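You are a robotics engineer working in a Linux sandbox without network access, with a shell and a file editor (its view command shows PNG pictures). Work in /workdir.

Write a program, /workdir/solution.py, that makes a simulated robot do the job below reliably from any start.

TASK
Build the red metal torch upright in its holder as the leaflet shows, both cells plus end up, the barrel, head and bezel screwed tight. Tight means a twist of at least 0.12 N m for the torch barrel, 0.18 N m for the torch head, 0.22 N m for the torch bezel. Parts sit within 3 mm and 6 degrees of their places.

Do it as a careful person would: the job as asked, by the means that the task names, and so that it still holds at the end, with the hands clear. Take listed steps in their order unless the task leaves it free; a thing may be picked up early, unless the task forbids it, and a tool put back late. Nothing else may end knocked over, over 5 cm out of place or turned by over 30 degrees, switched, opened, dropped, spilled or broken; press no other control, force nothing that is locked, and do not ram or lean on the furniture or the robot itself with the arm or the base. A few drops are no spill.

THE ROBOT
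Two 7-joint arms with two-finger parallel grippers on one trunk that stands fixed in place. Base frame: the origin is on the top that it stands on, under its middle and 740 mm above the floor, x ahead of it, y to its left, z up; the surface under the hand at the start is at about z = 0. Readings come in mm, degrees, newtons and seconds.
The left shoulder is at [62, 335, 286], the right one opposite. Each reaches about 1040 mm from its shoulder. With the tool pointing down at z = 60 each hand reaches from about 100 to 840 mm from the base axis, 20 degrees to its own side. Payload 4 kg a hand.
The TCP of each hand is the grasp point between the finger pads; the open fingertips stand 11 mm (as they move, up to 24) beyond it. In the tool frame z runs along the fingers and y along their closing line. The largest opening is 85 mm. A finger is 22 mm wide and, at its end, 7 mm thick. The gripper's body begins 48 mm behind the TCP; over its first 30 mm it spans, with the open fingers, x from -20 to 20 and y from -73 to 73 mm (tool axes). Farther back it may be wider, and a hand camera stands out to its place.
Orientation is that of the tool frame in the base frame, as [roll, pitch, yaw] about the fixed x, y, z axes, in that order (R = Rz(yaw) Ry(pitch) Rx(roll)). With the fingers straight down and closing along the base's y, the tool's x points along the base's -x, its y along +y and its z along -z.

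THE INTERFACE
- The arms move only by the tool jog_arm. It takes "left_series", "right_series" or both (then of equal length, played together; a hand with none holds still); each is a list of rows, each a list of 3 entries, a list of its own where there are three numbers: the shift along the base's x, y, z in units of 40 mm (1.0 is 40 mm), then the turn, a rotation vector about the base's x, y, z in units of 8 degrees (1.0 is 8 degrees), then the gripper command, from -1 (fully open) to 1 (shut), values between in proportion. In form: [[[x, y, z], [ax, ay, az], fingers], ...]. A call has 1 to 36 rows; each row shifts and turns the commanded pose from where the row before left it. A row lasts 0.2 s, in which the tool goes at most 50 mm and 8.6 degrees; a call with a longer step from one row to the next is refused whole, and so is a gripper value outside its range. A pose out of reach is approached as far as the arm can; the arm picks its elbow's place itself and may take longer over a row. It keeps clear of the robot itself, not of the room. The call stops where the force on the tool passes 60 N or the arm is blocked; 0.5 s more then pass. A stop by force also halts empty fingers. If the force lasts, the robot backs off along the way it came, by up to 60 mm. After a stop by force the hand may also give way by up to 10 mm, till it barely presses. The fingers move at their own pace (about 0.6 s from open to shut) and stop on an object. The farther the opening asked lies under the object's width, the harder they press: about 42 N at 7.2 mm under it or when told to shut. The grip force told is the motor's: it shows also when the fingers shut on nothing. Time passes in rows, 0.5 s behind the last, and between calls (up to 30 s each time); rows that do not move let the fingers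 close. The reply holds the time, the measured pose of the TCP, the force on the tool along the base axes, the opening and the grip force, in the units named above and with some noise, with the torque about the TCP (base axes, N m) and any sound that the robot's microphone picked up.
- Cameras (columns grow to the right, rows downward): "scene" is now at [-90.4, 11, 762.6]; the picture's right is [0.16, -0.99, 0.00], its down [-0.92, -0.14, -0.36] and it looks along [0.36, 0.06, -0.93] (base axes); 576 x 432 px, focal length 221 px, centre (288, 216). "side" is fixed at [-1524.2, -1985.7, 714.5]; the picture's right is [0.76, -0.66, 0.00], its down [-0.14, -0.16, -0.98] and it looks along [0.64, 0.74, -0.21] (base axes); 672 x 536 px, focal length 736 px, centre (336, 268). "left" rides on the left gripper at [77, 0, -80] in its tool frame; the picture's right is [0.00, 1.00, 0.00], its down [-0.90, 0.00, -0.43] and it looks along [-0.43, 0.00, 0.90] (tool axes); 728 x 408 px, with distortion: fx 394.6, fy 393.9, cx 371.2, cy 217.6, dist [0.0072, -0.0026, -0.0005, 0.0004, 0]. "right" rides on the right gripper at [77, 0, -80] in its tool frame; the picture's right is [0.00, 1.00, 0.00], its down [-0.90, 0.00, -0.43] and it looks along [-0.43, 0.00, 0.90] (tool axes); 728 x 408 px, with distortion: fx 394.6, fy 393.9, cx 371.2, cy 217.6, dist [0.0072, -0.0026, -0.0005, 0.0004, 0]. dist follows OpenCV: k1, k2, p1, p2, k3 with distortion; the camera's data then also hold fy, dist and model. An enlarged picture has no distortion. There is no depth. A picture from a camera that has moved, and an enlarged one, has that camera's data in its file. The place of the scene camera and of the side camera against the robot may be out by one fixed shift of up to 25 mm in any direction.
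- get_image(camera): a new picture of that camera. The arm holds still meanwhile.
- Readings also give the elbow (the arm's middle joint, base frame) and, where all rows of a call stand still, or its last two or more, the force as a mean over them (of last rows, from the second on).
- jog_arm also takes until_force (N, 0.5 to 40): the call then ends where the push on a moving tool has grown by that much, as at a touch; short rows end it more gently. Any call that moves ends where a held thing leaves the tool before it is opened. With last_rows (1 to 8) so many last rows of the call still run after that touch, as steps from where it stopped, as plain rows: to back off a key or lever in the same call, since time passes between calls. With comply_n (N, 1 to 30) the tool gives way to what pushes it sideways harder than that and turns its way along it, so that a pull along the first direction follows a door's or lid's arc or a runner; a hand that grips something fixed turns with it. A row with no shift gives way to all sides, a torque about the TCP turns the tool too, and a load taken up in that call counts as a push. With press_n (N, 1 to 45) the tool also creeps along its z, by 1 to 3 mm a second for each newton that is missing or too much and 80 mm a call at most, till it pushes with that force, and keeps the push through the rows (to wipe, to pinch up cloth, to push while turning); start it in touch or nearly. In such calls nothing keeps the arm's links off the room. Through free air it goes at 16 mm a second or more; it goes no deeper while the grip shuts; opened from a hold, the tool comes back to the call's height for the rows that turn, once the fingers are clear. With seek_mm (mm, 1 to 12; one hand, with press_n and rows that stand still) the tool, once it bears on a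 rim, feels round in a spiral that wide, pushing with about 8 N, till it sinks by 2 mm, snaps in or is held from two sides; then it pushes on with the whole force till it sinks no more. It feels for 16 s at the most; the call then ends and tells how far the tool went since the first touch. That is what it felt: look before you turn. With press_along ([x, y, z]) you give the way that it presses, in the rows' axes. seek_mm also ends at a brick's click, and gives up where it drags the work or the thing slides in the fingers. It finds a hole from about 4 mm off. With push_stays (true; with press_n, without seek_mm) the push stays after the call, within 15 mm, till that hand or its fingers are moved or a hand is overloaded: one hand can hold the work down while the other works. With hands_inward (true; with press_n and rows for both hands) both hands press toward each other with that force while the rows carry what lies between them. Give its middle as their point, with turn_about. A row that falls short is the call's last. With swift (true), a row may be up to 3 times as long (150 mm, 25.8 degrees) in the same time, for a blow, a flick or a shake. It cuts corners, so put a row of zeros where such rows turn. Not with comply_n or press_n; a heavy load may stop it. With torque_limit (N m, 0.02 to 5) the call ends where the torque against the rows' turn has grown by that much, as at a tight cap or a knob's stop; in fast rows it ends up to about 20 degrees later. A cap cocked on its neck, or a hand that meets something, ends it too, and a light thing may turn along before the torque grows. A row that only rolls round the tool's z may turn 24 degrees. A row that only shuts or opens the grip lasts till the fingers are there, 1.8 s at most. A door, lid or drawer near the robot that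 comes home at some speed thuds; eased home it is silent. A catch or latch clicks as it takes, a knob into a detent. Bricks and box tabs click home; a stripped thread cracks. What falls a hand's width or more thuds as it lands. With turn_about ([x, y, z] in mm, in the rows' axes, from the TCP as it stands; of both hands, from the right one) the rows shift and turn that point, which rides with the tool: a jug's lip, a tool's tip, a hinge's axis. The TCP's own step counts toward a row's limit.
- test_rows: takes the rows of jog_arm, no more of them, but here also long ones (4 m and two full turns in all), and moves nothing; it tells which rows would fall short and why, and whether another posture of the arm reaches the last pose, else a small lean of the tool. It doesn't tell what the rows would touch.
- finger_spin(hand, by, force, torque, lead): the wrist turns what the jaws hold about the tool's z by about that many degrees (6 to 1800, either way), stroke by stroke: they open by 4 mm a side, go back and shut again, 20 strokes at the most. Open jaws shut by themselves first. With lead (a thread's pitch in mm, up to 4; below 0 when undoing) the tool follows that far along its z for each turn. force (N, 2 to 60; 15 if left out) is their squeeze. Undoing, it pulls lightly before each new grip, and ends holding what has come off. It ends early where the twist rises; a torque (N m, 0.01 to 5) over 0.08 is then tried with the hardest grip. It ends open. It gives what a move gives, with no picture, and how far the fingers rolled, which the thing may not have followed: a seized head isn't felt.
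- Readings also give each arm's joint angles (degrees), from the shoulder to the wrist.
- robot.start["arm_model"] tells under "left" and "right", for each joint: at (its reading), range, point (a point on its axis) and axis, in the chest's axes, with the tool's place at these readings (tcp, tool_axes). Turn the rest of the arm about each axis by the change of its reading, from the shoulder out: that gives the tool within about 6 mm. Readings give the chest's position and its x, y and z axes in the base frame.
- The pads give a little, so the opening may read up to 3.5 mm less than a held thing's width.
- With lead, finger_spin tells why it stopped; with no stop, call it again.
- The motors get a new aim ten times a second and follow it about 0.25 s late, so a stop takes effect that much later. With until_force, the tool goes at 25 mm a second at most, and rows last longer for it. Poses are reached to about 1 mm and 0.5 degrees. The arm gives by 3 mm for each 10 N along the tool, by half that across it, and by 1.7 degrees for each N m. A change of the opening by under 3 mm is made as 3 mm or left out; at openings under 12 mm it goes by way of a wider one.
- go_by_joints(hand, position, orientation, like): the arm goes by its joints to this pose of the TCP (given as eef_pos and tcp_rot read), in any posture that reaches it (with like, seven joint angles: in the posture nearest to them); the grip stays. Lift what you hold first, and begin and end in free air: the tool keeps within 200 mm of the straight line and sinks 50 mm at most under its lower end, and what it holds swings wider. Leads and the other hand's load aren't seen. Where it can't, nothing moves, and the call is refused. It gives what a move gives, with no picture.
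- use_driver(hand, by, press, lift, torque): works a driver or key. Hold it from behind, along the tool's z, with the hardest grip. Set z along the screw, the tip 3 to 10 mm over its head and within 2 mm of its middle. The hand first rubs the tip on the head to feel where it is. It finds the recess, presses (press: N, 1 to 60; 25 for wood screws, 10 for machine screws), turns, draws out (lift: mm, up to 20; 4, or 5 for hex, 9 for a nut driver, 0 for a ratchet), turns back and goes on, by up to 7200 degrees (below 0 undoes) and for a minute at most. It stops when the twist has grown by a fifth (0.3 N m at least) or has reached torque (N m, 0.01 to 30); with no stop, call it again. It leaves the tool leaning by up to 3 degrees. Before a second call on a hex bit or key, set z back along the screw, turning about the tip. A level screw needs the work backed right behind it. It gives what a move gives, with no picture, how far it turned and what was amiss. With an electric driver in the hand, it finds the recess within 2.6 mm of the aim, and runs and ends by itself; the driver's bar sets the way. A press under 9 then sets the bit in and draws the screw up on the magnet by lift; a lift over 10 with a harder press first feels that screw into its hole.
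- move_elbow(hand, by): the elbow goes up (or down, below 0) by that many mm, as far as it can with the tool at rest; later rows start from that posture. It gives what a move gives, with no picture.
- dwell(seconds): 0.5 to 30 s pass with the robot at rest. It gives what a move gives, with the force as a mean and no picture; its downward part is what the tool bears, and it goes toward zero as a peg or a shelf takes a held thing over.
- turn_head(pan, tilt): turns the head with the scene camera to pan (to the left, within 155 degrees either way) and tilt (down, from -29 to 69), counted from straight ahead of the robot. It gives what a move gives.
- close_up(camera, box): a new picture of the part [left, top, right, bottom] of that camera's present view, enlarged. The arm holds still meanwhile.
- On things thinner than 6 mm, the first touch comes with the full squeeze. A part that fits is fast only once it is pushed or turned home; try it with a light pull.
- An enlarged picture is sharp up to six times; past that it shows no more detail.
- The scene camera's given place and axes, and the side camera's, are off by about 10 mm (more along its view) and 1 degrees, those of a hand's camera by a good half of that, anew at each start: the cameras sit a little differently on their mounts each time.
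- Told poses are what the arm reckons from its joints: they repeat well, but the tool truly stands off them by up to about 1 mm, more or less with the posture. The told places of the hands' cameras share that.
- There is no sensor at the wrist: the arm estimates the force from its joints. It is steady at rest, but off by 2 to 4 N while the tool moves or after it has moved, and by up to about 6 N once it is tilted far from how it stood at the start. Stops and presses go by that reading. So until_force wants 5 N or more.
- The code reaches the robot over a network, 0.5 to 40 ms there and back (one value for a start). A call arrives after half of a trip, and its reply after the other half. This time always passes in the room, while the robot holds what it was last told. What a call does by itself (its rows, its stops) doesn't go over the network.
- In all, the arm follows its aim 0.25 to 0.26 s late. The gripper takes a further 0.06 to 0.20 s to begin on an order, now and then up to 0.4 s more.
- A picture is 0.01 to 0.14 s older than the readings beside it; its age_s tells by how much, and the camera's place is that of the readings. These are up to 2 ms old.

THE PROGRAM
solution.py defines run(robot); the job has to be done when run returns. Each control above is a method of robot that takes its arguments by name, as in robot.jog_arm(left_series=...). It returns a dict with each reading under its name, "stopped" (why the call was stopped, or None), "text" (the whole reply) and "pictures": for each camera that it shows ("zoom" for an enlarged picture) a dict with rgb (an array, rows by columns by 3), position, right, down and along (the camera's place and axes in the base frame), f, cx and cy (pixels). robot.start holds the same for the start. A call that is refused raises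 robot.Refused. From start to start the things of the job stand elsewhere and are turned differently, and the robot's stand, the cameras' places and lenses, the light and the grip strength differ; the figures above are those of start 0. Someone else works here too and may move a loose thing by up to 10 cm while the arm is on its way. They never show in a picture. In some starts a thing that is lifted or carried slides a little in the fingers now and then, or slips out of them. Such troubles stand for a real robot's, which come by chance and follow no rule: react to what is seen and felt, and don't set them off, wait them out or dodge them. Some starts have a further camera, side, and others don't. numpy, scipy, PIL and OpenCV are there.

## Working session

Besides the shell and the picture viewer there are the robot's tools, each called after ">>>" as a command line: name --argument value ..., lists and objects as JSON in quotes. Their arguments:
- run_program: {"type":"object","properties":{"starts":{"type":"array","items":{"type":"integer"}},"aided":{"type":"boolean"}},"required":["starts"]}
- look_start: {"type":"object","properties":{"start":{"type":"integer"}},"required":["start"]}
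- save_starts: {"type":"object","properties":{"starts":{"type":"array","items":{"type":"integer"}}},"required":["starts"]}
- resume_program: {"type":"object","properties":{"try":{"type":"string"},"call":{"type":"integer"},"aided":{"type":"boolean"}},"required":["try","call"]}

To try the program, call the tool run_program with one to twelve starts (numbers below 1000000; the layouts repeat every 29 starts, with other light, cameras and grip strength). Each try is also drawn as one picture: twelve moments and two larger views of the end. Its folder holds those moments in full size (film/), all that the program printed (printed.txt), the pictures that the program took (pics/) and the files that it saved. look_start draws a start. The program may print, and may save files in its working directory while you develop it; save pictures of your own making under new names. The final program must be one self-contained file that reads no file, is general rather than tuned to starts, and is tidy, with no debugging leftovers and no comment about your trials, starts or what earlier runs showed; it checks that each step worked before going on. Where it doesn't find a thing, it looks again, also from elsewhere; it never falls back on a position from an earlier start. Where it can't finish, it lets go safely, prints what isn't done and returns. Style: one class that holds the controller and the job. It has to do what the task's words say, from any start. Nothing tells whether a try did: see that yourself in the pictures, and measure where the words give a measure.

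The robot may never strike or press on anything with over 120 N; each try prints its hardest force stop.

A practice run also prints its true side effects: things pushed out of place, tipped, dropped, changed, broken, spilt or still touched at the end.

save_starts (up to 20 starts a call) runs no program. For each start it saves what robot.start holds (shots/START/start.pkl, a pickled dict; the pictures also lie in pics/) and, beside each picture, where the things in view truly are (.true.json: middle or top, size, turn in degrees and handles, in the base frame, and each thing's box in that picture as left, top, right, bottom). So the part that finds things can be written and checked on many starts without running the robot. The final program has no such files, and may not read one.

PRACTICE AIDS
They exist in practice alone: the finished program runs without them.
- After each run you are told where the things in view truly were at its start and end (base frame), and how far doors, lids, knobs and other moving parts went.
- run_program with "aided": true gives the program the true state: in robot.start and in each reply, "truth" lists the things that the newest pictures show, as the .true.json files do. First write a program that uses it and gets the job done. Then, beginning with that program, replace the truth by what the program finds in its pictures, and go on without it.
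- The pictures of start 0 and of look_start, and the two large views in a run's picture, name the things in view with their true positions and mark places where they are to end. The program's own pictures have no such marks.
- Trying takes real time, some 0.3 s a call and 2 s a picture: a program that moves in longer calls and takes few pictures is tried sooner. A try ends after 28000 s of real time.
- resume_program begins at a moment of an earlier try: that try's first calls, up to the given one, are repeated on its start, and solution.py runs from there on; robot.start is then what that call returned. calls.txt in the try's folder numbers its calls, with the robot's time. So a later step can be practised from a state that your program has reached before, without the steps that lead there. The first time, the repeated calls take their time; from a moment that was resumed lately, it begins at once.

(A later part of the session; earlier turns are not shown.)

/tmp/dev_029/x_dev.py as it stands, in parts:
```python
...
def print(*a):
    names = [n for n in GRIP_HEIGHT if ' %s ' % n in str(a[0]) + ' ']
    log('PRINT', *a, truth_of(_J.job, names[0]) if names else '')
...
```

```bash
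cd /workdir; ls runs | tail -3; grep "PRINT\|study\|new place\|\] plan\|gripped\|set down\|Error\|!!" runs/031_start89/log.txt | grep -v "torque grew" | sed 's/ F \[.*\] w / w /; s/  */ /g' | cut -c1-160 | head -24
```

```text
030_start96
030_start97
031_start89
[1163 2035] study reflector [175.94 128.07 20.21] [19.44 8.07 -1.44] lean 89.2 fit 0.05 like -2.76 [([242.0, 128.0], -16.0, -22.0, 56)]
[1167 2046] new place cell [ 46.55 223.04 -0. ] 0.00 1.73
[1167 2046] new place reflector [236.11 122.61 7.05] 56.00 1.03
[1175 2069] study reflector [233.62 127.15 6.87] [-2.49 4.54 -0.18] lean 55.5 fit 0.86 like 1.48 [([242.0, 128.0], -16.0, -22.0, 56)]
[1175 2069] plan reflector right 35.51 13.80 94.65 [168. 120. -0.]
[1195 2140] gripped reflector p [248.6 128.6 32.5] w 43.2 g 20.9
[1205 2156] set down reflector [167.17 120.19 -0.9 ] p [156.7 123. 28.2] w 43.2 g 20.3
[1207 2158] plan reflector right 0 18.00 5.93 seat
[1220 2178] gripped reflector p [166.9 119.6 40.9] w 42.8 g 21.3
[1233 2186] PRINT the head is not seen in its place [([128.0, 312.0], -10.0, 112.0, 81)]
[1241 2203] set down reflector [167.64 119.94 -0.97] p [167.7 119.9 39.8] w 42.8 g 21.2
[1243 2205] plan reflector right 0 18.00 5.47 seat
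[1256 2220] gripped reflector p [167.2 119. 40.2] w 43.6 g 20.6
[1269 2229] PRINT the head is not seen in its place [([128.0, 312.0], -10.0, 112.0, 81)]
[1277 2246] set down reflector [168.37 119.66 -0.76] p [168.1 119.9 40. ] w 42.8 g 19.7
[1279 2248] plan reflector right 0 18.00 8.35 seat
[1292 2263] gripped reflector p [167.7 119.9 41.2] w 42.8 g 21.3
[1305 2272] PRINT the head is not seen in its place [([128.0, 312.0], -10.0, 112.0, 81)]
[1314 2290] set down reflector [166.9 119.9 0.43] p [167. 119.9 41.2] w 42.8 g 21.4
[1316 2292] plan reflector right 0 18.00 5.67 seat
[1327 2304] gripped reflector p [166.7 119.9 41.2] w 42.8 g 22.0
[1341 2315] PRINT the head is not seen in its place [([128.0, 312.0], -10.0, 112.0, 81)]
[1349 2333] set down reflector [ 296.4 -151.4 0.33] p [ 296.4 -151.4 41.1] w 42.8 g 20.7
[1351 2335] plan reflector right 0 18.00 12.09 seat
```

```bash
cd /workdir; python3 - <<'E'
import cv2,glob
fs=sorted(glob.glob('runs/031_start89/pics/*'))
print(fs[:8])
im=cv2.imread('runs/031_start89/film.png'); print(im.shape)
s=900/im.shape[1]; cv2.imwrite('/tmp/a.png',cv2.resize(im,None,fx=s,fy=s,interpolation=cv2.INTER_AREA))
E
```

```text
['runs/031_start89/pics/1212_zoom.json', 'runs/031_start89/pics/1212_zoom.png', 'runs/031_start89/pics/1215_zoom.json', 'runs/031_start89/pics/1215_zoom.png', 'runs/031_start89/pics/1217_zoom.json', 'runs/031_start89/pics/1217_zoom.png', 'runs/031_start89/pics/1218_scene.json', 'runs/031_start89/pics/1218_scene.png']
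(1000, 1280, 3)
```

View /tmp/a.png

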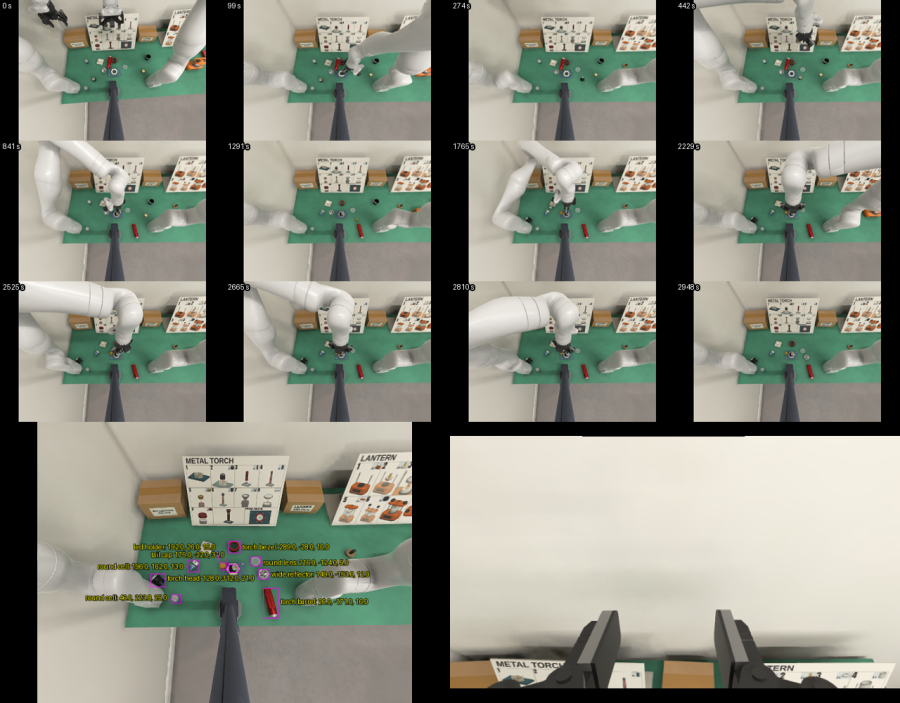

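```bash
cd /workdir; ls; ls dev; wc -l dev/p*.py dev/z*.py; cat dev/build.sh; cat dev/final.py
```

```text
__pycache__
all_starts.txt
dev
pics
runs
shots
solution.py
start0
base.py
build.sh
cp.txt
e1.py
e2.py
final.py
geo.py
kin.py
lib.py
mont.py
p0_head.py
p1_kin.py
p2_pic.py
p3_vis.py
p3a_find.py
p3b_grip.py
p4_ctl.py
p5_man.py
p6_job.py
short.sh
strokes.py
x_common.py
x_dev.py
x_dims.py
x_flag.py
x_led.py
x_m2.py
x_m3.py
x_mech1.py
x_run.py
x_spill.py
x_survey.py
x_tq.py
x_tq2.py
x_tq3.py
z_final.py
    14 dev/p0_head.py
   163 dev/p1_kin.py
    64 dev/p2_pic.py
   286 dev/p3_vis.py
   219 dev/p3a_find.py
    99 dev/p3b_grip.py
   412 dev/p4_ctl.py
   228 dev/p5_man.py
   418 dev/p6_job.py
     8 dev/z_final.py
  1911 total
#!/bin/bash
cd /workdir/dev; cat p[0-9]*.py "$@" > ../solution.py; python3 -m py_compile ../solution.py
"""Writes the finished program: the parts without their dev statements."""
import glob, re, sys
text = ''.join(open(f).read() for f in sorted(glob.glob('/workdir/dev/p[0-9]*.py')) + ['/workdir/dev/z_final.py'])
lines = [l for l in text.split('\n') if not (re.match(r'\s*(log|keep|checkpoint)\(', l) or l.rstrip().endswith('# dev'))]
text = re.sub(r'\n{4,}', '\n\n\n', '\n'.join(lines))
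compile(text, 'solution.py', 'exec')
open(sys.argv[1] if len(sys.argv) > 1 else '/workdir/solution.py', 'w').write(text)
print(len(lines), 'lines; longest', max(map(len, lines)))
```

```bash
cd /workdir/dev; cat p0_head.py p1_kin.py p2_pic.py
```

```text
"""Builds the metal torch in its holder, in the leaflet's order. Lengths are in mm, angles in degrees."""
import functools
import warnings
from types import SimpleNamespace as Record

import cv2
import numpy as np
from scipy import ndimage
from scipy.optimize import least_squares
from scipy.spatial.transform import Rotation

# A level tool has many equal sets of roll, pitch and yaw; any of them will do.
warnings.filterwarnings("ignore", "Gimbal lock")

UP = np.array([0.0, 0.0, 1.0])
HANDS = ("left", "right")
OTHER = {"left": "right", "right": "left"}


class Setback(Exception):
    """A step did not work; it may be tried again."""


# ---------------------------------------------------------------- geometry

def unit(v):
    return v / (np.linalg.norm(v, axis=-1, keepdims=True) + 1e-12)


def turns(axis, degrees):
    """Rotation matrices about one unit axis, for an angle or an array of them."""
    a = np.radians(degrees)[..., None, None]
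    x, y, z = axis
    k = np.array([[0, -z, y], [z, 0, -x], [-y, x, 0]])
    return np.eye(3) + np.sin(a) * k + (1 - np.cos(a)) * (k @ k)


def tool_frame(yaw, tilt):
    """Fingers down and closing level, the camera's side toward yaw, the tips swung that way by tilt."""
    return turns(UP, yaw) @ np.diag([1.0, -1.0, -1.0]) @ turns([0, 1, 0], tilt)


def grid(*axes):
    """Every combination of the given values, as one flat array for each."""
    return [a.ravel() for a in np.meshgrid(*[np.asarray(a, float) for a in axes], indexing="ij")]


def cylinder(foot, top, radius):
    foot, top = np.array(foot, float), np.array(top, float)
    return np.r_[(foot + top) / 2, unit(top - foot), np.linalg.norm(top - foot) / 2, radius]


def cylinder_distance(points, cylinders):
    """Signed distance from each point to the nearest of the cylinders."""
    best = np.full(points.shape[:-1], 1e4, np.float32)
    for c in np.float32(cylinders):
        d = points - c[:3]
        along = d @ c[3:6]
        across = np.sqrt(np.maximum(np.einsum("...i,...i", d, d) - along ** 2, 0)) - c[7]
        along = np.abs(along) - c[6]
        outside = np.hypot(np.maximum(along, 0), np.maximum(across, 0))
        best = np.minimum(best, outside + np.minimum(np.maximum(along, across), 0))
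    return best


# ---------------------------------------------------------------- the arms

def arm_from(model, chest):
    """The arm's joints with all readings at zero, in the base frame."""
    R, t = np.eye(3), np.zeros(3)
    points, axes = [], []
    for point, axis, at in zip(model["point"], model["axis"], model["at"]):
        point, axis = np.array(point), unit(np.array(axis))
        points.append(R @ point + t + chest)
        axes.append(np.round(R @ axis))
        back = turns(axis, -at)
        t, R = R @ (point - back @ point) + t, R @ back
    points, tcp = np.array(points), R @ np.array(model["tcp"]) + t + chest
    low, high = np.array(model["range"], float).T
    return Record(points=points, axes=np.array(axes), tcp=tcp, low=low, high=high,
                  tool=np.round(R @ np.array(model["tool_axes"]).T), shoulder=np.r_[points[0, :2], points[1, 2]],
                  upper=points[3, 2] - points[1, 2], fore=points[5, 2] - points[3, 2], hand=tcp[2] - points[5, 2])


def forward(arm, q):
    """TCP, tool axes, joint points and joint axes for each row of joint angles."""
    q = np.atleast_2d(q)
    R, t = np.tile(np.eye(3), (len(q), 1, 1)), np.zeros((len(q), 3))
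    points, axes = [], []
    for k in range(7):
        points.append(R @ arm.points[k] + t)
        axes.append(R @ arm.axes[k])
        R = R @ turns(arm.axes[k], q[:, k])
        t = points[-1] - R @ arm.points[k]
    return R @ arm.tcp + t, R @ arm.tool, np.stack(points, 1), np.stack(axes, 1)


def follow(arm, q, p, R, steps=3):
    """The least joint motion from q to the poses, as a jog makes it; NaN where they are out of reach."""
    lost = np.isnan(q[:, 0])
    q = np.nan_to_num(q)
    for step in range(steps + 1):
        at, frame, points, axes = forward(arm, q)
        off = np.hstack([(p - at) / 300, Rotation.from_matrix(R @ frame.transpose(0, 2, 1)).as_rotvec()])
        if step < steps:
            J = np.concatenate([np.cross(axes, at[:, None] - points) / 300, axes], 2)
            gain = np.linalg.solve(J.transpose(0, 2, 1) @ J + 1e-5 * np.eye(6), off[..., None])
            q = q + np.clip(np.degrees((J @ gain)[..., 0]), -25, 25)
    q[lost | (np.linalg.norm(off, axis=1) > 0.002) | (joint_room(arm, q) < 0)] = np.nan
    return q


def joint_room(arm, q):
    """Degrees left to the nearest joint limit, beyond a reserve."""
    return (np.minimum(q - arm.low, arm.high - q) - [8, 8, 8, 3, 8, 3, 6]).min(-1)


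def ball_joint(R, small):
    """Angles about z, y and z that make R, with the one at index small within a quarter turn."""
    a = np.degrees(np.stack([np.arctan2(R[:, 1, 2], R[:, 0, 2]), np.arccos(np.clip(R[:, 2, 2], -1, 1)),
                             np.arctan2(R[:, 2, 1], -R[:, 2, 0])], 1))
    return np.where(np.abs(a[:, [small]]) > 90, a * [1, -1, 1] + [180, 0, 180], a)


def inverse(arm, p, R, swivel):
    """Joint angles for the poses with the elbow up, swung sideways by swivel; NaN where out of reach."""
    d = p - arm.hand * R[:, :, 2] - arm.shoulder
    n, d = np.clip(np.linalg.norm(d, axis=1), 200, arm.upper + arm.fore - 1), unit(d)
    up = unit(UP - d * d[:, 2:])
    side, s = np.cross(up, d), np.radians(swivel)[:, None]
    up, side = np.cos(s) * up + np.sin(s) * side, np.cos(s) * side - np.sin(s) * up
    lift = np.arccos((arm.upper ** 2 + n ** 2 - arm.fore ** 2) / (2 * arm.upper * n))[:, None]
    bend = 180 - np.degrees(np.arccos((arm.upper ** 2 + arm.fore ** 2 - n ** 2) / (2 * arm.upper * arm.fore)))
    z = np.cos(lift) * d + np.sin(lift) * up
    upper = np.stack([np.cross(side, z), side, z], 2)
    wrist = (upper @ turns([0, 1, 0], bend)).transpose(0, 2, 1) @ R @ arm.tool.T
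    q = np.hstack([ball_joint(upper, 2), bend[:, None], ball_joint(wrist, 0)])
    return follow(arm, (q * arm.axes.sum(1) + 180) % 360 - 180, p, R, 4)


def tip_length(width):
    """How far the fingertips stand beyond the TCP at this opening."""
    return np.sqrt(57.15 ** 2 - (width / 2 - 5) ** 2) - 32.2


def finger_balls(width):
    """Balls (x, y, z, radius) in the tool frame that fill the two finger pads."""
    tip, y = tip_length(width), width / 2
    return np.array([(x, side * (y + r), tip - back, r) for side in (-1, 1)
                     for back, r, xs in ((3.7, 3.7, (-7.5, 0, 7.5)), (11, 4, (-7.5, 0, 7.5)),
                                         (20, 6, (-6, 6)), (31, 7, (-6, 6))) for x in xs])


def body_balls(width):
    """Balls that fill the gripper's linkage and body, its camera and the wrist."""
    tip, y = tip_length(width), width / 2
    balls = [(79, 0, -93, 25), (-41, 0, -88, 23), (-41, 0, -110, 23), (0, 0, -105, 42), (0, 0, -140, 42),
             (0, 0, -175, 42), (0, 0, -215, 43), (0, 0, -260, 52)]
    for side in (-1, 1):
        balls += [(55, side * 20, -148, 31), (0, side * 18, -69, 23), (0, side * 52, -68, 22),
                  (0, side * (y + 54) / 2, (tip - 112) / 2, 22)]
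        balls += [(x, side * (y + 19), tip - 45, 14) for x in (-6, 6)]
    return np.array(balls, float)


def link_balls(points):
    """Centres (for each posture) and radii of balls that fill the upper arm and the forearm."""
    shoulder, elbow, wrist = points[:, [1]], points[:, [3]], points[:, [5]]
    upper, fore = np.linspace(0, 1, 8)[:, None], np.linspace(0, 1, 7)[1:, None]
    centres = np.concatenate([shoulder + upper * (elbow - shoulder), elbow + fore * (wrist - elbow)], 1)
    return centres, np.array([64, 58, 50, 50, 50, 50, 58, 64, 56, 48, 44, 44, 46, 56.0])


PARKED = np.array([0, -8, 0, 32, 0, 95, 0.0])
MAST = [cylinder((0, 0, 0), (0, 0, 85), 54), cylinder((-10, 0, 100), (-165, 0, 740), 18),
        cylinder((-165, 0, 700), (-165, 0, 950), 110)]
MAST += [cylinder((x, 0, 82), (x, 0, 120), 39) for x in (-88, -45, 0, 42)]


# ---------------------------------------------------------------- pictures

def picture_from(shot):
    axes = Rotation.from_matrix(np.array([shot["right"], shot["down"], shot["along"]], float).T).as_matrix()
    return Record(rgb=np.ascontiguousarray(shot["rgb"], np.uint8), at=np.array(shot["position"], float), axes=axes,
                  focal=np.array([shot["f"], shot.get("fy", shot["f"])], float),
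                  centre=np.array([shot["cx"], shot["cy"]], float) - 0.5,
                  dist=np.array(shot.get("dist", np.zeros(5)), float))


def project(picture, points):
    """Pixel (column, row) of each base point; far outside the picture for what lies behind the camera."""
    d = (points - picture.at) @ picture.axes
    x, y = (np.clip(d[..., k] / np.maximum(d[..., 2], 1e-3), -3, 3) for k in (0, 1))
    if picture.dist.any():
        k1, k2, p1, p2, k3 = picture.dist
        r = np.minimum(x * x + y * y, 2)
        x, y = x * k + 2 * p1 * x * y + p2 * (r + 2 * x * x), y * k + p1 * (r + 2 * y * y) + 2 * p2 * x * y
    return np.stack([x, y], -1) * picture.focal + picture.centre


def in_frame(picture, pixels, border=0):
    return ((pixels >= border) & (pixels <= np.array(picture.rgb.shape[1::-1]) - 1 - border)).all(-1)


def sample(image, pixels):
    """The image's values at a two-dimensional array of pixels."""
    return cv2.remap(image, np.float32(pixels), None, cv2.INTER_LINEAR, borderMode=cv2.BORDER_REPLICATE)


def tints(rgb):
    """Red against green, blue against green and brightness, as logarithms."""
    r, g, b = np.moveaxis(np.log(np.float32(rgb) + 12), -1, 0)
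    return np.stack([r - g, b - g, g], -1)


def mat_tint(rgb):
    """The tints of the green mat in this picture, or None if it shows none."""
    t = tints(rgb[::4, ::4]).reshape(-1, 3)
    t = t[(t[:, 0] + t[:, 1] < -0.45) & (t[:, 1] < 0) & (t[:, 1] - t[:, 0] > -0.15) & (t[:, 2] > 4)]
    return np.median(t, 0) if len(t) > 200 else None


def is_mat(t):
    """Where tints, taken against the mat's, are those of the mat in light or shade."""
    shade = np.minimum(t[..., 2], 0)
    return (np.abs(t[..., 0] + 0.06 * shade) < 0.13) & (np.abs(t[..., 1]) < 0.1) & (t[..., 2] > -1.0)


def screened(eye, points, balls):
    """Which points are hidden from the eye by any of the balls (x, y, z, radius)."""
    rays = np.float32(points.reshape(-1, 3) - eye)
    length = np.linalg.norm(rays, axis=1)
    to_ball = np.float32(balls[:, :3] - eye)
    along = np.clip((rays / length[:, None]) @ to_ball.T, 0, length[:, None])
    hidden = ((to_ball ** 2).sum(1) - along ** 2 < balls[:, 3] ** 2) & (along > 0) & (along < length[:, None])
    return hidden.any(1).reshape(points.shape[:-1])


def disc(radius):
    return cv2.getStructuringElement(cv2.MORPH_ELLIPSE, (2 * int(radius) + 1,) * 2)
```

```bash
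cd /workdir/dev; cat p3_vis.py
```

```text
# ---------------------------------------------------------------- the parts and their shapes

MATERIALS = "mbnckwgrlox"
GRAIN = 0.25


def outline(sides, profile, stretch=1.0):
    """One piece of a part: a round or many-sided section along a profile 'radius,height,material ...'.

    The profile runs outward along the foot, up the outside and inward over the top. A capital
    material marks a corner of the profile that shows as a reliable edge."""
    rows = [row.split(",") for row in profile.split()]
    corners, materials = np.array([row[:2] for row in rows], float), [row[2] for row in rows]
    dots = np.int32(np.round(corners / GRAIN))
    skin = np.zeros(dots.max(0)[::-1] + 2, np.uint8)
    solid = cv2.fillPoly(skin.copy(), [dots], 1)
    for a, b, material in zip(dots.tolist(), dots[1:].tolist(), materials):
        cv2.line(skin, a, b, MATERIALS.index(material.lower()))
    depth, nearest = ndimage.distance_transform_edt(skin == 0, return_indices=True)
    return Record(sides=sides, stretch=stretch, corners=corners, materials=materials,
                  chart=solid * (depth > 0) * skin[tuple(nearest)])


PIECES = {
    "holder": [outline(4, "0,0,b 37,0,b 37,7.5,B 0,7.5,b", 54 / 37),
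               outline(6, "16.4,8,c 26,8,C 26,22,C 17.6,22,C 16.4,20.3,c 16.4,8,c")],
    "peg": [outline(4, "0,0,c 28,0,c 28,7.5,C 0,7.5,c"), outline(0, "0,7.5,c 12.8,7.5,c 12.8,24,c 11.3,28,c 0,28,c")],
    "cap": [outline(6, "0,0,k 16,0,K 16,22,K 0,22,k"),
            outline(0, "0,22,x 13.2,22,x 13.2,29.6,w 12,31,W 6,31,G 0,31,g")],
    "barrel": [outline(0, "13.7,0,r 16,0,R 16,24,r 16.5,24,r 16.5,80,r 16,80,r 16,106,X 15.3,106,x 15.3,114,r "
                          "14.5,116,R 13.7,116,R 13.7,0,r")],
    "cell": [outline(0, "0,0,w 13.1,0,N 13.1,32,W 13.1,47.7,w 12.4,48.5,W 3.3,48.5,w 3.3,50,w 0,50,w")],
    "led": [outline(0, "0,0,o 12.6,0,O 13.3,1,o 13.3,6,o 14.6,6,o 14.6,11.4,G 13.9,12,g 10.1,12.3,W 2.8,12.3,g "
                       "2.3,14,g 0,14,g")],
    "head": [outline(0, "15.7,0,k 19,0,K 19.3,13,k 19,13,k 23.5,29,k 23.5,32,k 22.2,32.5,x 22.1,40,K 21.4,42,K "
                        "19.9,42,K 18,28,k 10,20,k 15.7,18,k 15.7,0,k")],
    "reflector": [outline(0, "3.9,0,X 8.5,0,X 19.1,20,X 21.65,20,x 21.65,23,W 17.4,23,X 3.9,2,x 3.9,0,x")],
    "lens": [outline(0, "0,0,l 15.5,0,l 17,5,l 21.7,5,L 21.7,10,L 0,10,l")],
    "bezel": [outline(0, "22.5,0,r 25.5,0,R 25.8,13,r 25.5,16.5,r 24.3,20,R 19,20,R 19,17,r 22.5,17,r 22.5,0,r")],
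}
HEIGHT = {name: max(piece.corners[:, 1].max() for piece in pieces) for name, pieces in PIECES.items()}
WIDTH = {name: 2 * pieces[0].corners[:, 0].max() for name, pieces in PIECES.items()}
RADIUS = {**{name: width / 2 for name, width in WIDTH.items()}, "holder": 65.5, "peg": 39.6, "cap": 18.5}


def thing_at(name, at, R=np.eye(3)):
    """A part with the middle of its foot at this place and its axis along the third column of R."""
    return Record(name=name, at=np.array(at, float), R=np.array(R))


def changed(record, **fields):
    return Record(**{**vars(record), **fields})


def on_axis(thing, share):
    return thing.at + thing.R[:, 2] * HEIGHT[thing.name] * share


def span(name):
    """The radius of a ball round the part's middle that holds it."""
    return np.hypot(RADIUS[name], HEIGHT[name] / 2)


def thing_cylinders(thing):
    """Cylinders that take up the thing's room."""
    found = []
    for piece in PIECES[thing.name]:
        (_, foot), (r, top) = piece.corners.min(0), piece.corners.max(0)
        posts = [(0, 0, top, r * (1.15 if piece.sides == 6 else 1))]
        if piece.sides == 4:
            long, bolts = r * piece.stretch, 4 * (thing.name == "holder")
            posts = [(0, s * (long - r), top, r) for s in (-1, 1)]
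            posts += [(x, y, top + bolts, 11) for x in (10 - r, r - 10) for y in (10 - long, long - 10)]
        found += [cylinder(thing.at + thing.R @ (x, y, foot), thing.at + thing.R @ (x, y, z), radius)
                  for x, y, z, radius in posts]
    return found


def section(piece, count):
    """Points round a piece of radius 1, and the level outward normals there."""
    a = (np.arange(count) + 0.5) * 2 * np.pi / count
    face = np.round(a * piece.sides / (2 * np.pi)) * 2 * np.pi / piece.sides if piece.sides else a
    points = np.c_[np.cos(a), piece.stretch * np.sin(a), 0 * a] / np.cos(a - face)[:, None]
    return points, np.c_[np.cos(face), np.sin(face), 0 * a]


def pierce(thing, origins, directions, stride=0.6):
    """The material that each ray meets first in the thing; 0 where it misses."""
    origins, directions = np.float32((origins - thing.at) @ thing.R), np.float32(directions @ thing.R)
    nearest = (([0, 0, HEIGHT[thing.name] / 2] - origins) * directions).sum(1, keepdims=True)
    along = np.float32(np.maximum(nearest + np.arange(-span(thing.name), span(thing.name), stride), 0.8))
    x, y, z = (origins[..., [k]] + along * directions[:, [k]] for k in range(3))
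    met = np.zeros(x.shape, np.uint8)
    for piece in PIECES[thing.name]:
        faces = np.arange(piece.sides // 2) * 2 * np.pi / max(piece.sides, 1)
        r = np.max([np.abs(np.cos(a) * x + np.sin(a) / piece.stretch * y) for a in faces], 0) if piece.sides else np.hypot(x, y)
        met = np.maximum(met, cv2.remap(piece.chart, np.float32(r / GRAIN), z / GRAIN, cv2.INTER_NEAREST))
    return met[np.arange(len(met)), (met > 0).argmax(1)]


def edges(thing, picture, others=()):
    """Points on the thing's edges that the picture shows and the edges' directions, in the thing's frame."""
    eye = (picture.at - thing.at) @ thing.R
    points, directions = [], []
    for piece in PIECES[thing.name]:
        ring, out = section(piece, 72)
        rises = unit(np.diff(piece.corners, axis=0))
        for k, ((r, z), material) in enumerate(zip(piece.corners, piece.materials)):
            if material.isupper():
                rim = r * ring + z * UP
                seen = np.any([((eye - rim) * (rise[1] * out - rise[0] * UP)).sum(1) > 0
                               for rise in rises[max(k - 1, 0):k + 1]], 0)
                points.append(rim[seen])
                directions.append(np.cross(UP, out[seen]))
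            if k < len(rises) and not piece.sides and rises[k, 1] > 0.5 and piece.corners[k + 1, 1] > z + 3:
                end = piece.corners[k + 1]
                lean = (r + (eye[2] - z) * rises[k, 0] / rises[k, 1]) / (np.hypot(*eye[:2]) + 1e-6)
                for turn in (-np.arccos(lean), np.arccos(lean)) if abs(lean) < 1 else ():
                    side = turns(UP, np.degrees(turn)) @ unit(eye * [1, 1, 0])
                    length = (end[1] - z) * np.hypot(*unit(eye - z * UP)[:2])
                    line = np.linspace(piece.corners[k], end, int(length / 1.5) + 3)[1:-1]
                    points.append(line[:, :1] * side + line[:, 1:] * UP)
                    directions.append(np.tile(rises[k, 0] * side + rises[k, 1] * UP, (len(line), 1)))
    points, directions = np.vstack(points), np.vstack(directions)
    if not len(points):
        return points, directions
    placed = points @ thing.R.T + thing.at
    seen = in_frame(picture, project(picture, placed), 3) & ~screened(picture.at, placed, picture.screens)
    for solid in (thing, *others):
        seen &= pierce(solid, placed, unit(picture.at - placed)) == 0
    return points[seen], directions[seen]


def nudged(thing, x, frame=np.eye(3)):
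    """The thing shifted along and turned about the frame's axes, round its top."""
    turn, top = Rotation.from_rotvec(frame @ x[3:], degrees=True).as_matrix(), on_axis(thing, 1)
    return changed(thing, at=top + turn @ (thing.at - top) + frame @ x[:3], R=turn @ thing.R)


def spun(thing, degrees):
    """The thing turned about the vertical through its middle."""
    turn, middle = turns(UP, degrees), on_axis(thing, 0.5)
    return changed(thing, at=middle + turn @ (thing.at - middle), R=turn @ thing.R)


def misses(camera, thing, match):
    """How far the thing's edges lie from the matched ones, softened for outliers, in units of their scatter."""
    pixels = project(camera, match.points @ thing.R.T + thing.at)
    miss = ((pixels - match.pixels) * match.normals).sum(1) / match.scatter
    return miss / (1 + miss ** 2) ** 0.25


def fit_edges(picture, thing, sigma, search=3.0, frame=np.eye(3), others=()):
    """Refines a thing's pose on its edges in the picture, sought up to search away.

    sigma holds how far it may be shifted along and turned about the frame's axes. The result is a
    copy of the thing, whose 'fit' is the share of its edges that were found."""
    points, directions = edges(thing, picture, others)
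    if len(points) < 30:
        return changed(thing, fit=0.0)
    scale = picture.focal[0] / np.linalg.norm(on_axis(thing, 1) - picture.at)
    image = cv2.GaussianBlur(np.sqrt(np.float32(picture.rgb) + 4), (0, 0), max(0.6, 0.1 * scale))
    x, sigma, step = np.zeros(6), np.array(sigma, float), max(0.3, 0.06 * scale)

    def pixels_at(y, local=points):
        pose = nudged(thing, y, frame)
        return project(picture, local @ pose.R.T + pose.at)

    def contrast(reach):
        """Edge strength across each edge point, out to reach either way."""
        pixels = pixels_at(x)
        normals = unit(pixels_at(x, points + 0.1 * directions) - pixels) @ [[0, 1], [-1, 0]]
        offsets = np.arange(-int(reach / step) - 2, int(reach / step) + 3) * step
        colours = sample(image, pixels[:, None] + offsets[:, None] * normals[:, None])
        strength = np.linalg.norm(colours[:, 4:] - colours[:, :-4], axis=2)
        return pixels, normals, offsets[2:-2], strength / (strength + 0.8)

    if search:
        pixels, normals, offsets, strength = contrast(1.6 * search * scale + 2)
        shifts = np.c_[tuple(grid(*[np.linspace(-search, search, int(8 * search) + 1) * scale] * 2))]
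        index = np.clip(np.round((normals @ shifts.T - offsets[0]) / step).astype(int), 0, len(offsets) - 1)
        goal = pixels + shifts[np.take_along_axis(ndimage.maximum_filter1d(strength, 5), index, 1).sum(0).argmax()]
        x = least_squares(lambda y: np.r_[(pixels_at(y) - goal).ravel() / scale, y / sigma], x).x
    for window in (1.5, 1.0, 0.7, 0.5, 0.4):
        reach = max(window * scale, 1.6)
        pixels, normals, offsets, strength = contrast(reach)
        peak = (strength[:, 1:-1] >= strength[:, :-2]) & (strength[:, 1:-1] >= strength[:, 2:])
        merit = peak * strength[:, 1:-1] * (1 - 0.5 * (offsets[1:-1] / reach) ** 2)
        found, offset = merit.max(1) > 0.2, offsets[1:-1][merit.argmax(1)]
        match = Record(points=points[found], pixels=(pixels + offset[:, None] * normals)[found],
                       normals=normals[found], scatter=max(0.12 * scale, 0.3))
        x = least_squares(lambda y: np.r_[misses(picture, nudged(thing, y, frame), match) / 4, y / sigma],
                          x, max_nfev=12).x
    fitted = nudged(thing, x, frame)
    strength = merit.max(1)[found] * (np.abs(misses(picture, fitted, match)) < 1.5)
    return changed(fitted, match=match, fit=np.clip((strength - 0.2) / 0.3, 0, 1).sum() / len(points))


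def shifted_camera(camera, x):
    """The camera moved along and turned about its own axes."""
    return changed(camera, at=camera.at + camera.axes @ x[:3],
                   axes=camera.axes @ Rotation.from_rotvec(x[3:], degrees=True).as_matrix())


def adjust_views(thing, sigma, frame, sightings, mount):
    """The shift of a hand's camera and the thing's pose that best explain (picture, match) pairs of it.

    sigma is as for fit_edges, and mount tells likewise how far the camera may sit from its known place."""
    spread = np.r_[mount, sigma, np.tile([0.4, 0.4, 0.4, 0.06, 0.06, 0.06], len(sightings))]

    def residuals(x):
        rows = (x * spread).reshape(-1, 6)
        pose = nudged(thing, rows[1], frame)
        return np.concatenate([x] + [misses(shifted_camera(picture, rows[0] + own), pose, match) / 4
                                     for (picture, match), own in zip(sightings, rows[2:])])

    rows = (least_squares(residuals, np.zeros(len(spread)), max_nfev=40).x * spread).reshape(-1, 6)
    return rows[0], nudged(thing, rows[1], frame)


def upright(thing):
    return thing.R[2, 2] > 0.95


def on_end(thing):
    """Whether the part stands upright or upside down."""
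    return abs(thing.R[2, 2]) > 0.95


def lowest(thing):
    """The height of the part's lowest point."""
    r, z = np.vstack([piece.corners for piece in PIECES[thing.name]]).T
    return thing.at[2] + (z * thing.R[2, 2] - r * np.hypot(*thing.R[:2, 2])).min()


def lean_of(thing):
    """The angle between the part's axis and the vertical."""
    return np.degrees(np.arccos(np.clip(thing.R[2, 2], -1, 1)))


def doubts(thing, across, rise, lean):
    """The sigma and frame for a fit of a thing whose place, height and lean are in doubt by this much."""
    if on_end(thing):
        return [across, across, rise, lean, lean, 5 if PIECES[thing.name][0].sides else 0.01], np.eye(3)
    return [across, across, rise, 0.01, lean, 5], turns(UP, np.degrees(np.arctan2(thing.R[1, 2], thing.R[0, 2])))


def best_fit(picture, thing, doubt, search, others):
    """The best of the edge fits that start from the poses with which the thing's own may be confused."""
    sigma, frame = doubts(thing, *doubt)
    guesses = [spun(thing, spin) for spin in (range(-28, 30, 7) if thing.name == "cap" else (0, -6, 6) if sigma[5] > 1 else (0,))]
    if not on_end(thing) and search > 5:
        guesses = [changed(guess, at=guess.at + shift * guess.R[:, 2]) for guess in guesses for shift in (0, -8, 8)]
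    fits = [fit_edges(picture, guess, sigma, search, frame, others) for guess in guesses]
    return fit_edges(picture, max(fits, key=lambda fit: fit.fit), sigma, 0, frame, others)


def joint_fit(pictures, thing, search, others):
    """The pose of a thing that may lean or lie high, from several pictures together."""
    seen = max((best_fit(picture, thing, (5, 2, 2), search, others) for picture in pictures), key=lambda fit: fit.fit)
    for reach, doubt in ((4, (5, 5, 5)), (1, (3, 3, 3)), (0, (0.5, 0.5, 0.2))):
        sigma, frame = doubts(seen, *doubt)
        fits = [fit_edges(picture, seen, np.minimum(sigma, [5, 5, 2, 2, 2, 2]), reach, frame, others) for picture in pictures]
        sightings = [(picture, fit.match) for picture, fit in zip(pictures, fits) if fit.fit > 0.35]
        seen = adjust_views(seen, sigma, frame, sightings, np.full(6, 1e-3))[1]
    return changed(seen, fit=np.mean([fit.fit for fit in fits]))


def fit_mount(pictures, holder, others):
    """The shift of a hand's camera and the holder's pose, from pictures of the holder from all round it."""
    def fitted(picture, shift, guess, search):
        return fit_edges(shifted_camera(picture.told, shift), guess, [15, 15, 3, 0.3, 0.3, 5], search, others=others)

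    fits = [max((fitted(picture, np.r_[0, 0, back, 0, 0, 0], spun(holder, spin), 24)
                 for back in range(-28, 29, 7) for spin in (-6, 0, 6)), key=lambda fit: fit.fit) for picture in pictures]
    log('cal fits', np.array([f.fit for f in fits]))
    for search in (10, 3, 1):
        sightings = [(picture.told, fit.match) for picture, fit in zip(pictures, fits) if fit.fit > 0.6]
        shift, holder = adjust_views(holder, *doubts(holder, 15, 0.01, 0.01), sightings, [6, 6, 10, 0.6, 0.6, 0.6])
        fits = [fitted(picture, shift, holder, search) for picture in pictures]
    log('cal fits', np.array([f.fit for f in fits]), np.array([apart(f, holder) for f in fits]))
    if sum(fit.fit > 0.6 and apart(fit, holder) < 2 for fit in fits) < 4:
        raise Setback("the holder is not clear enough in the %s hand's pictures" % pictures[0].hand)
    return shift, holder
```

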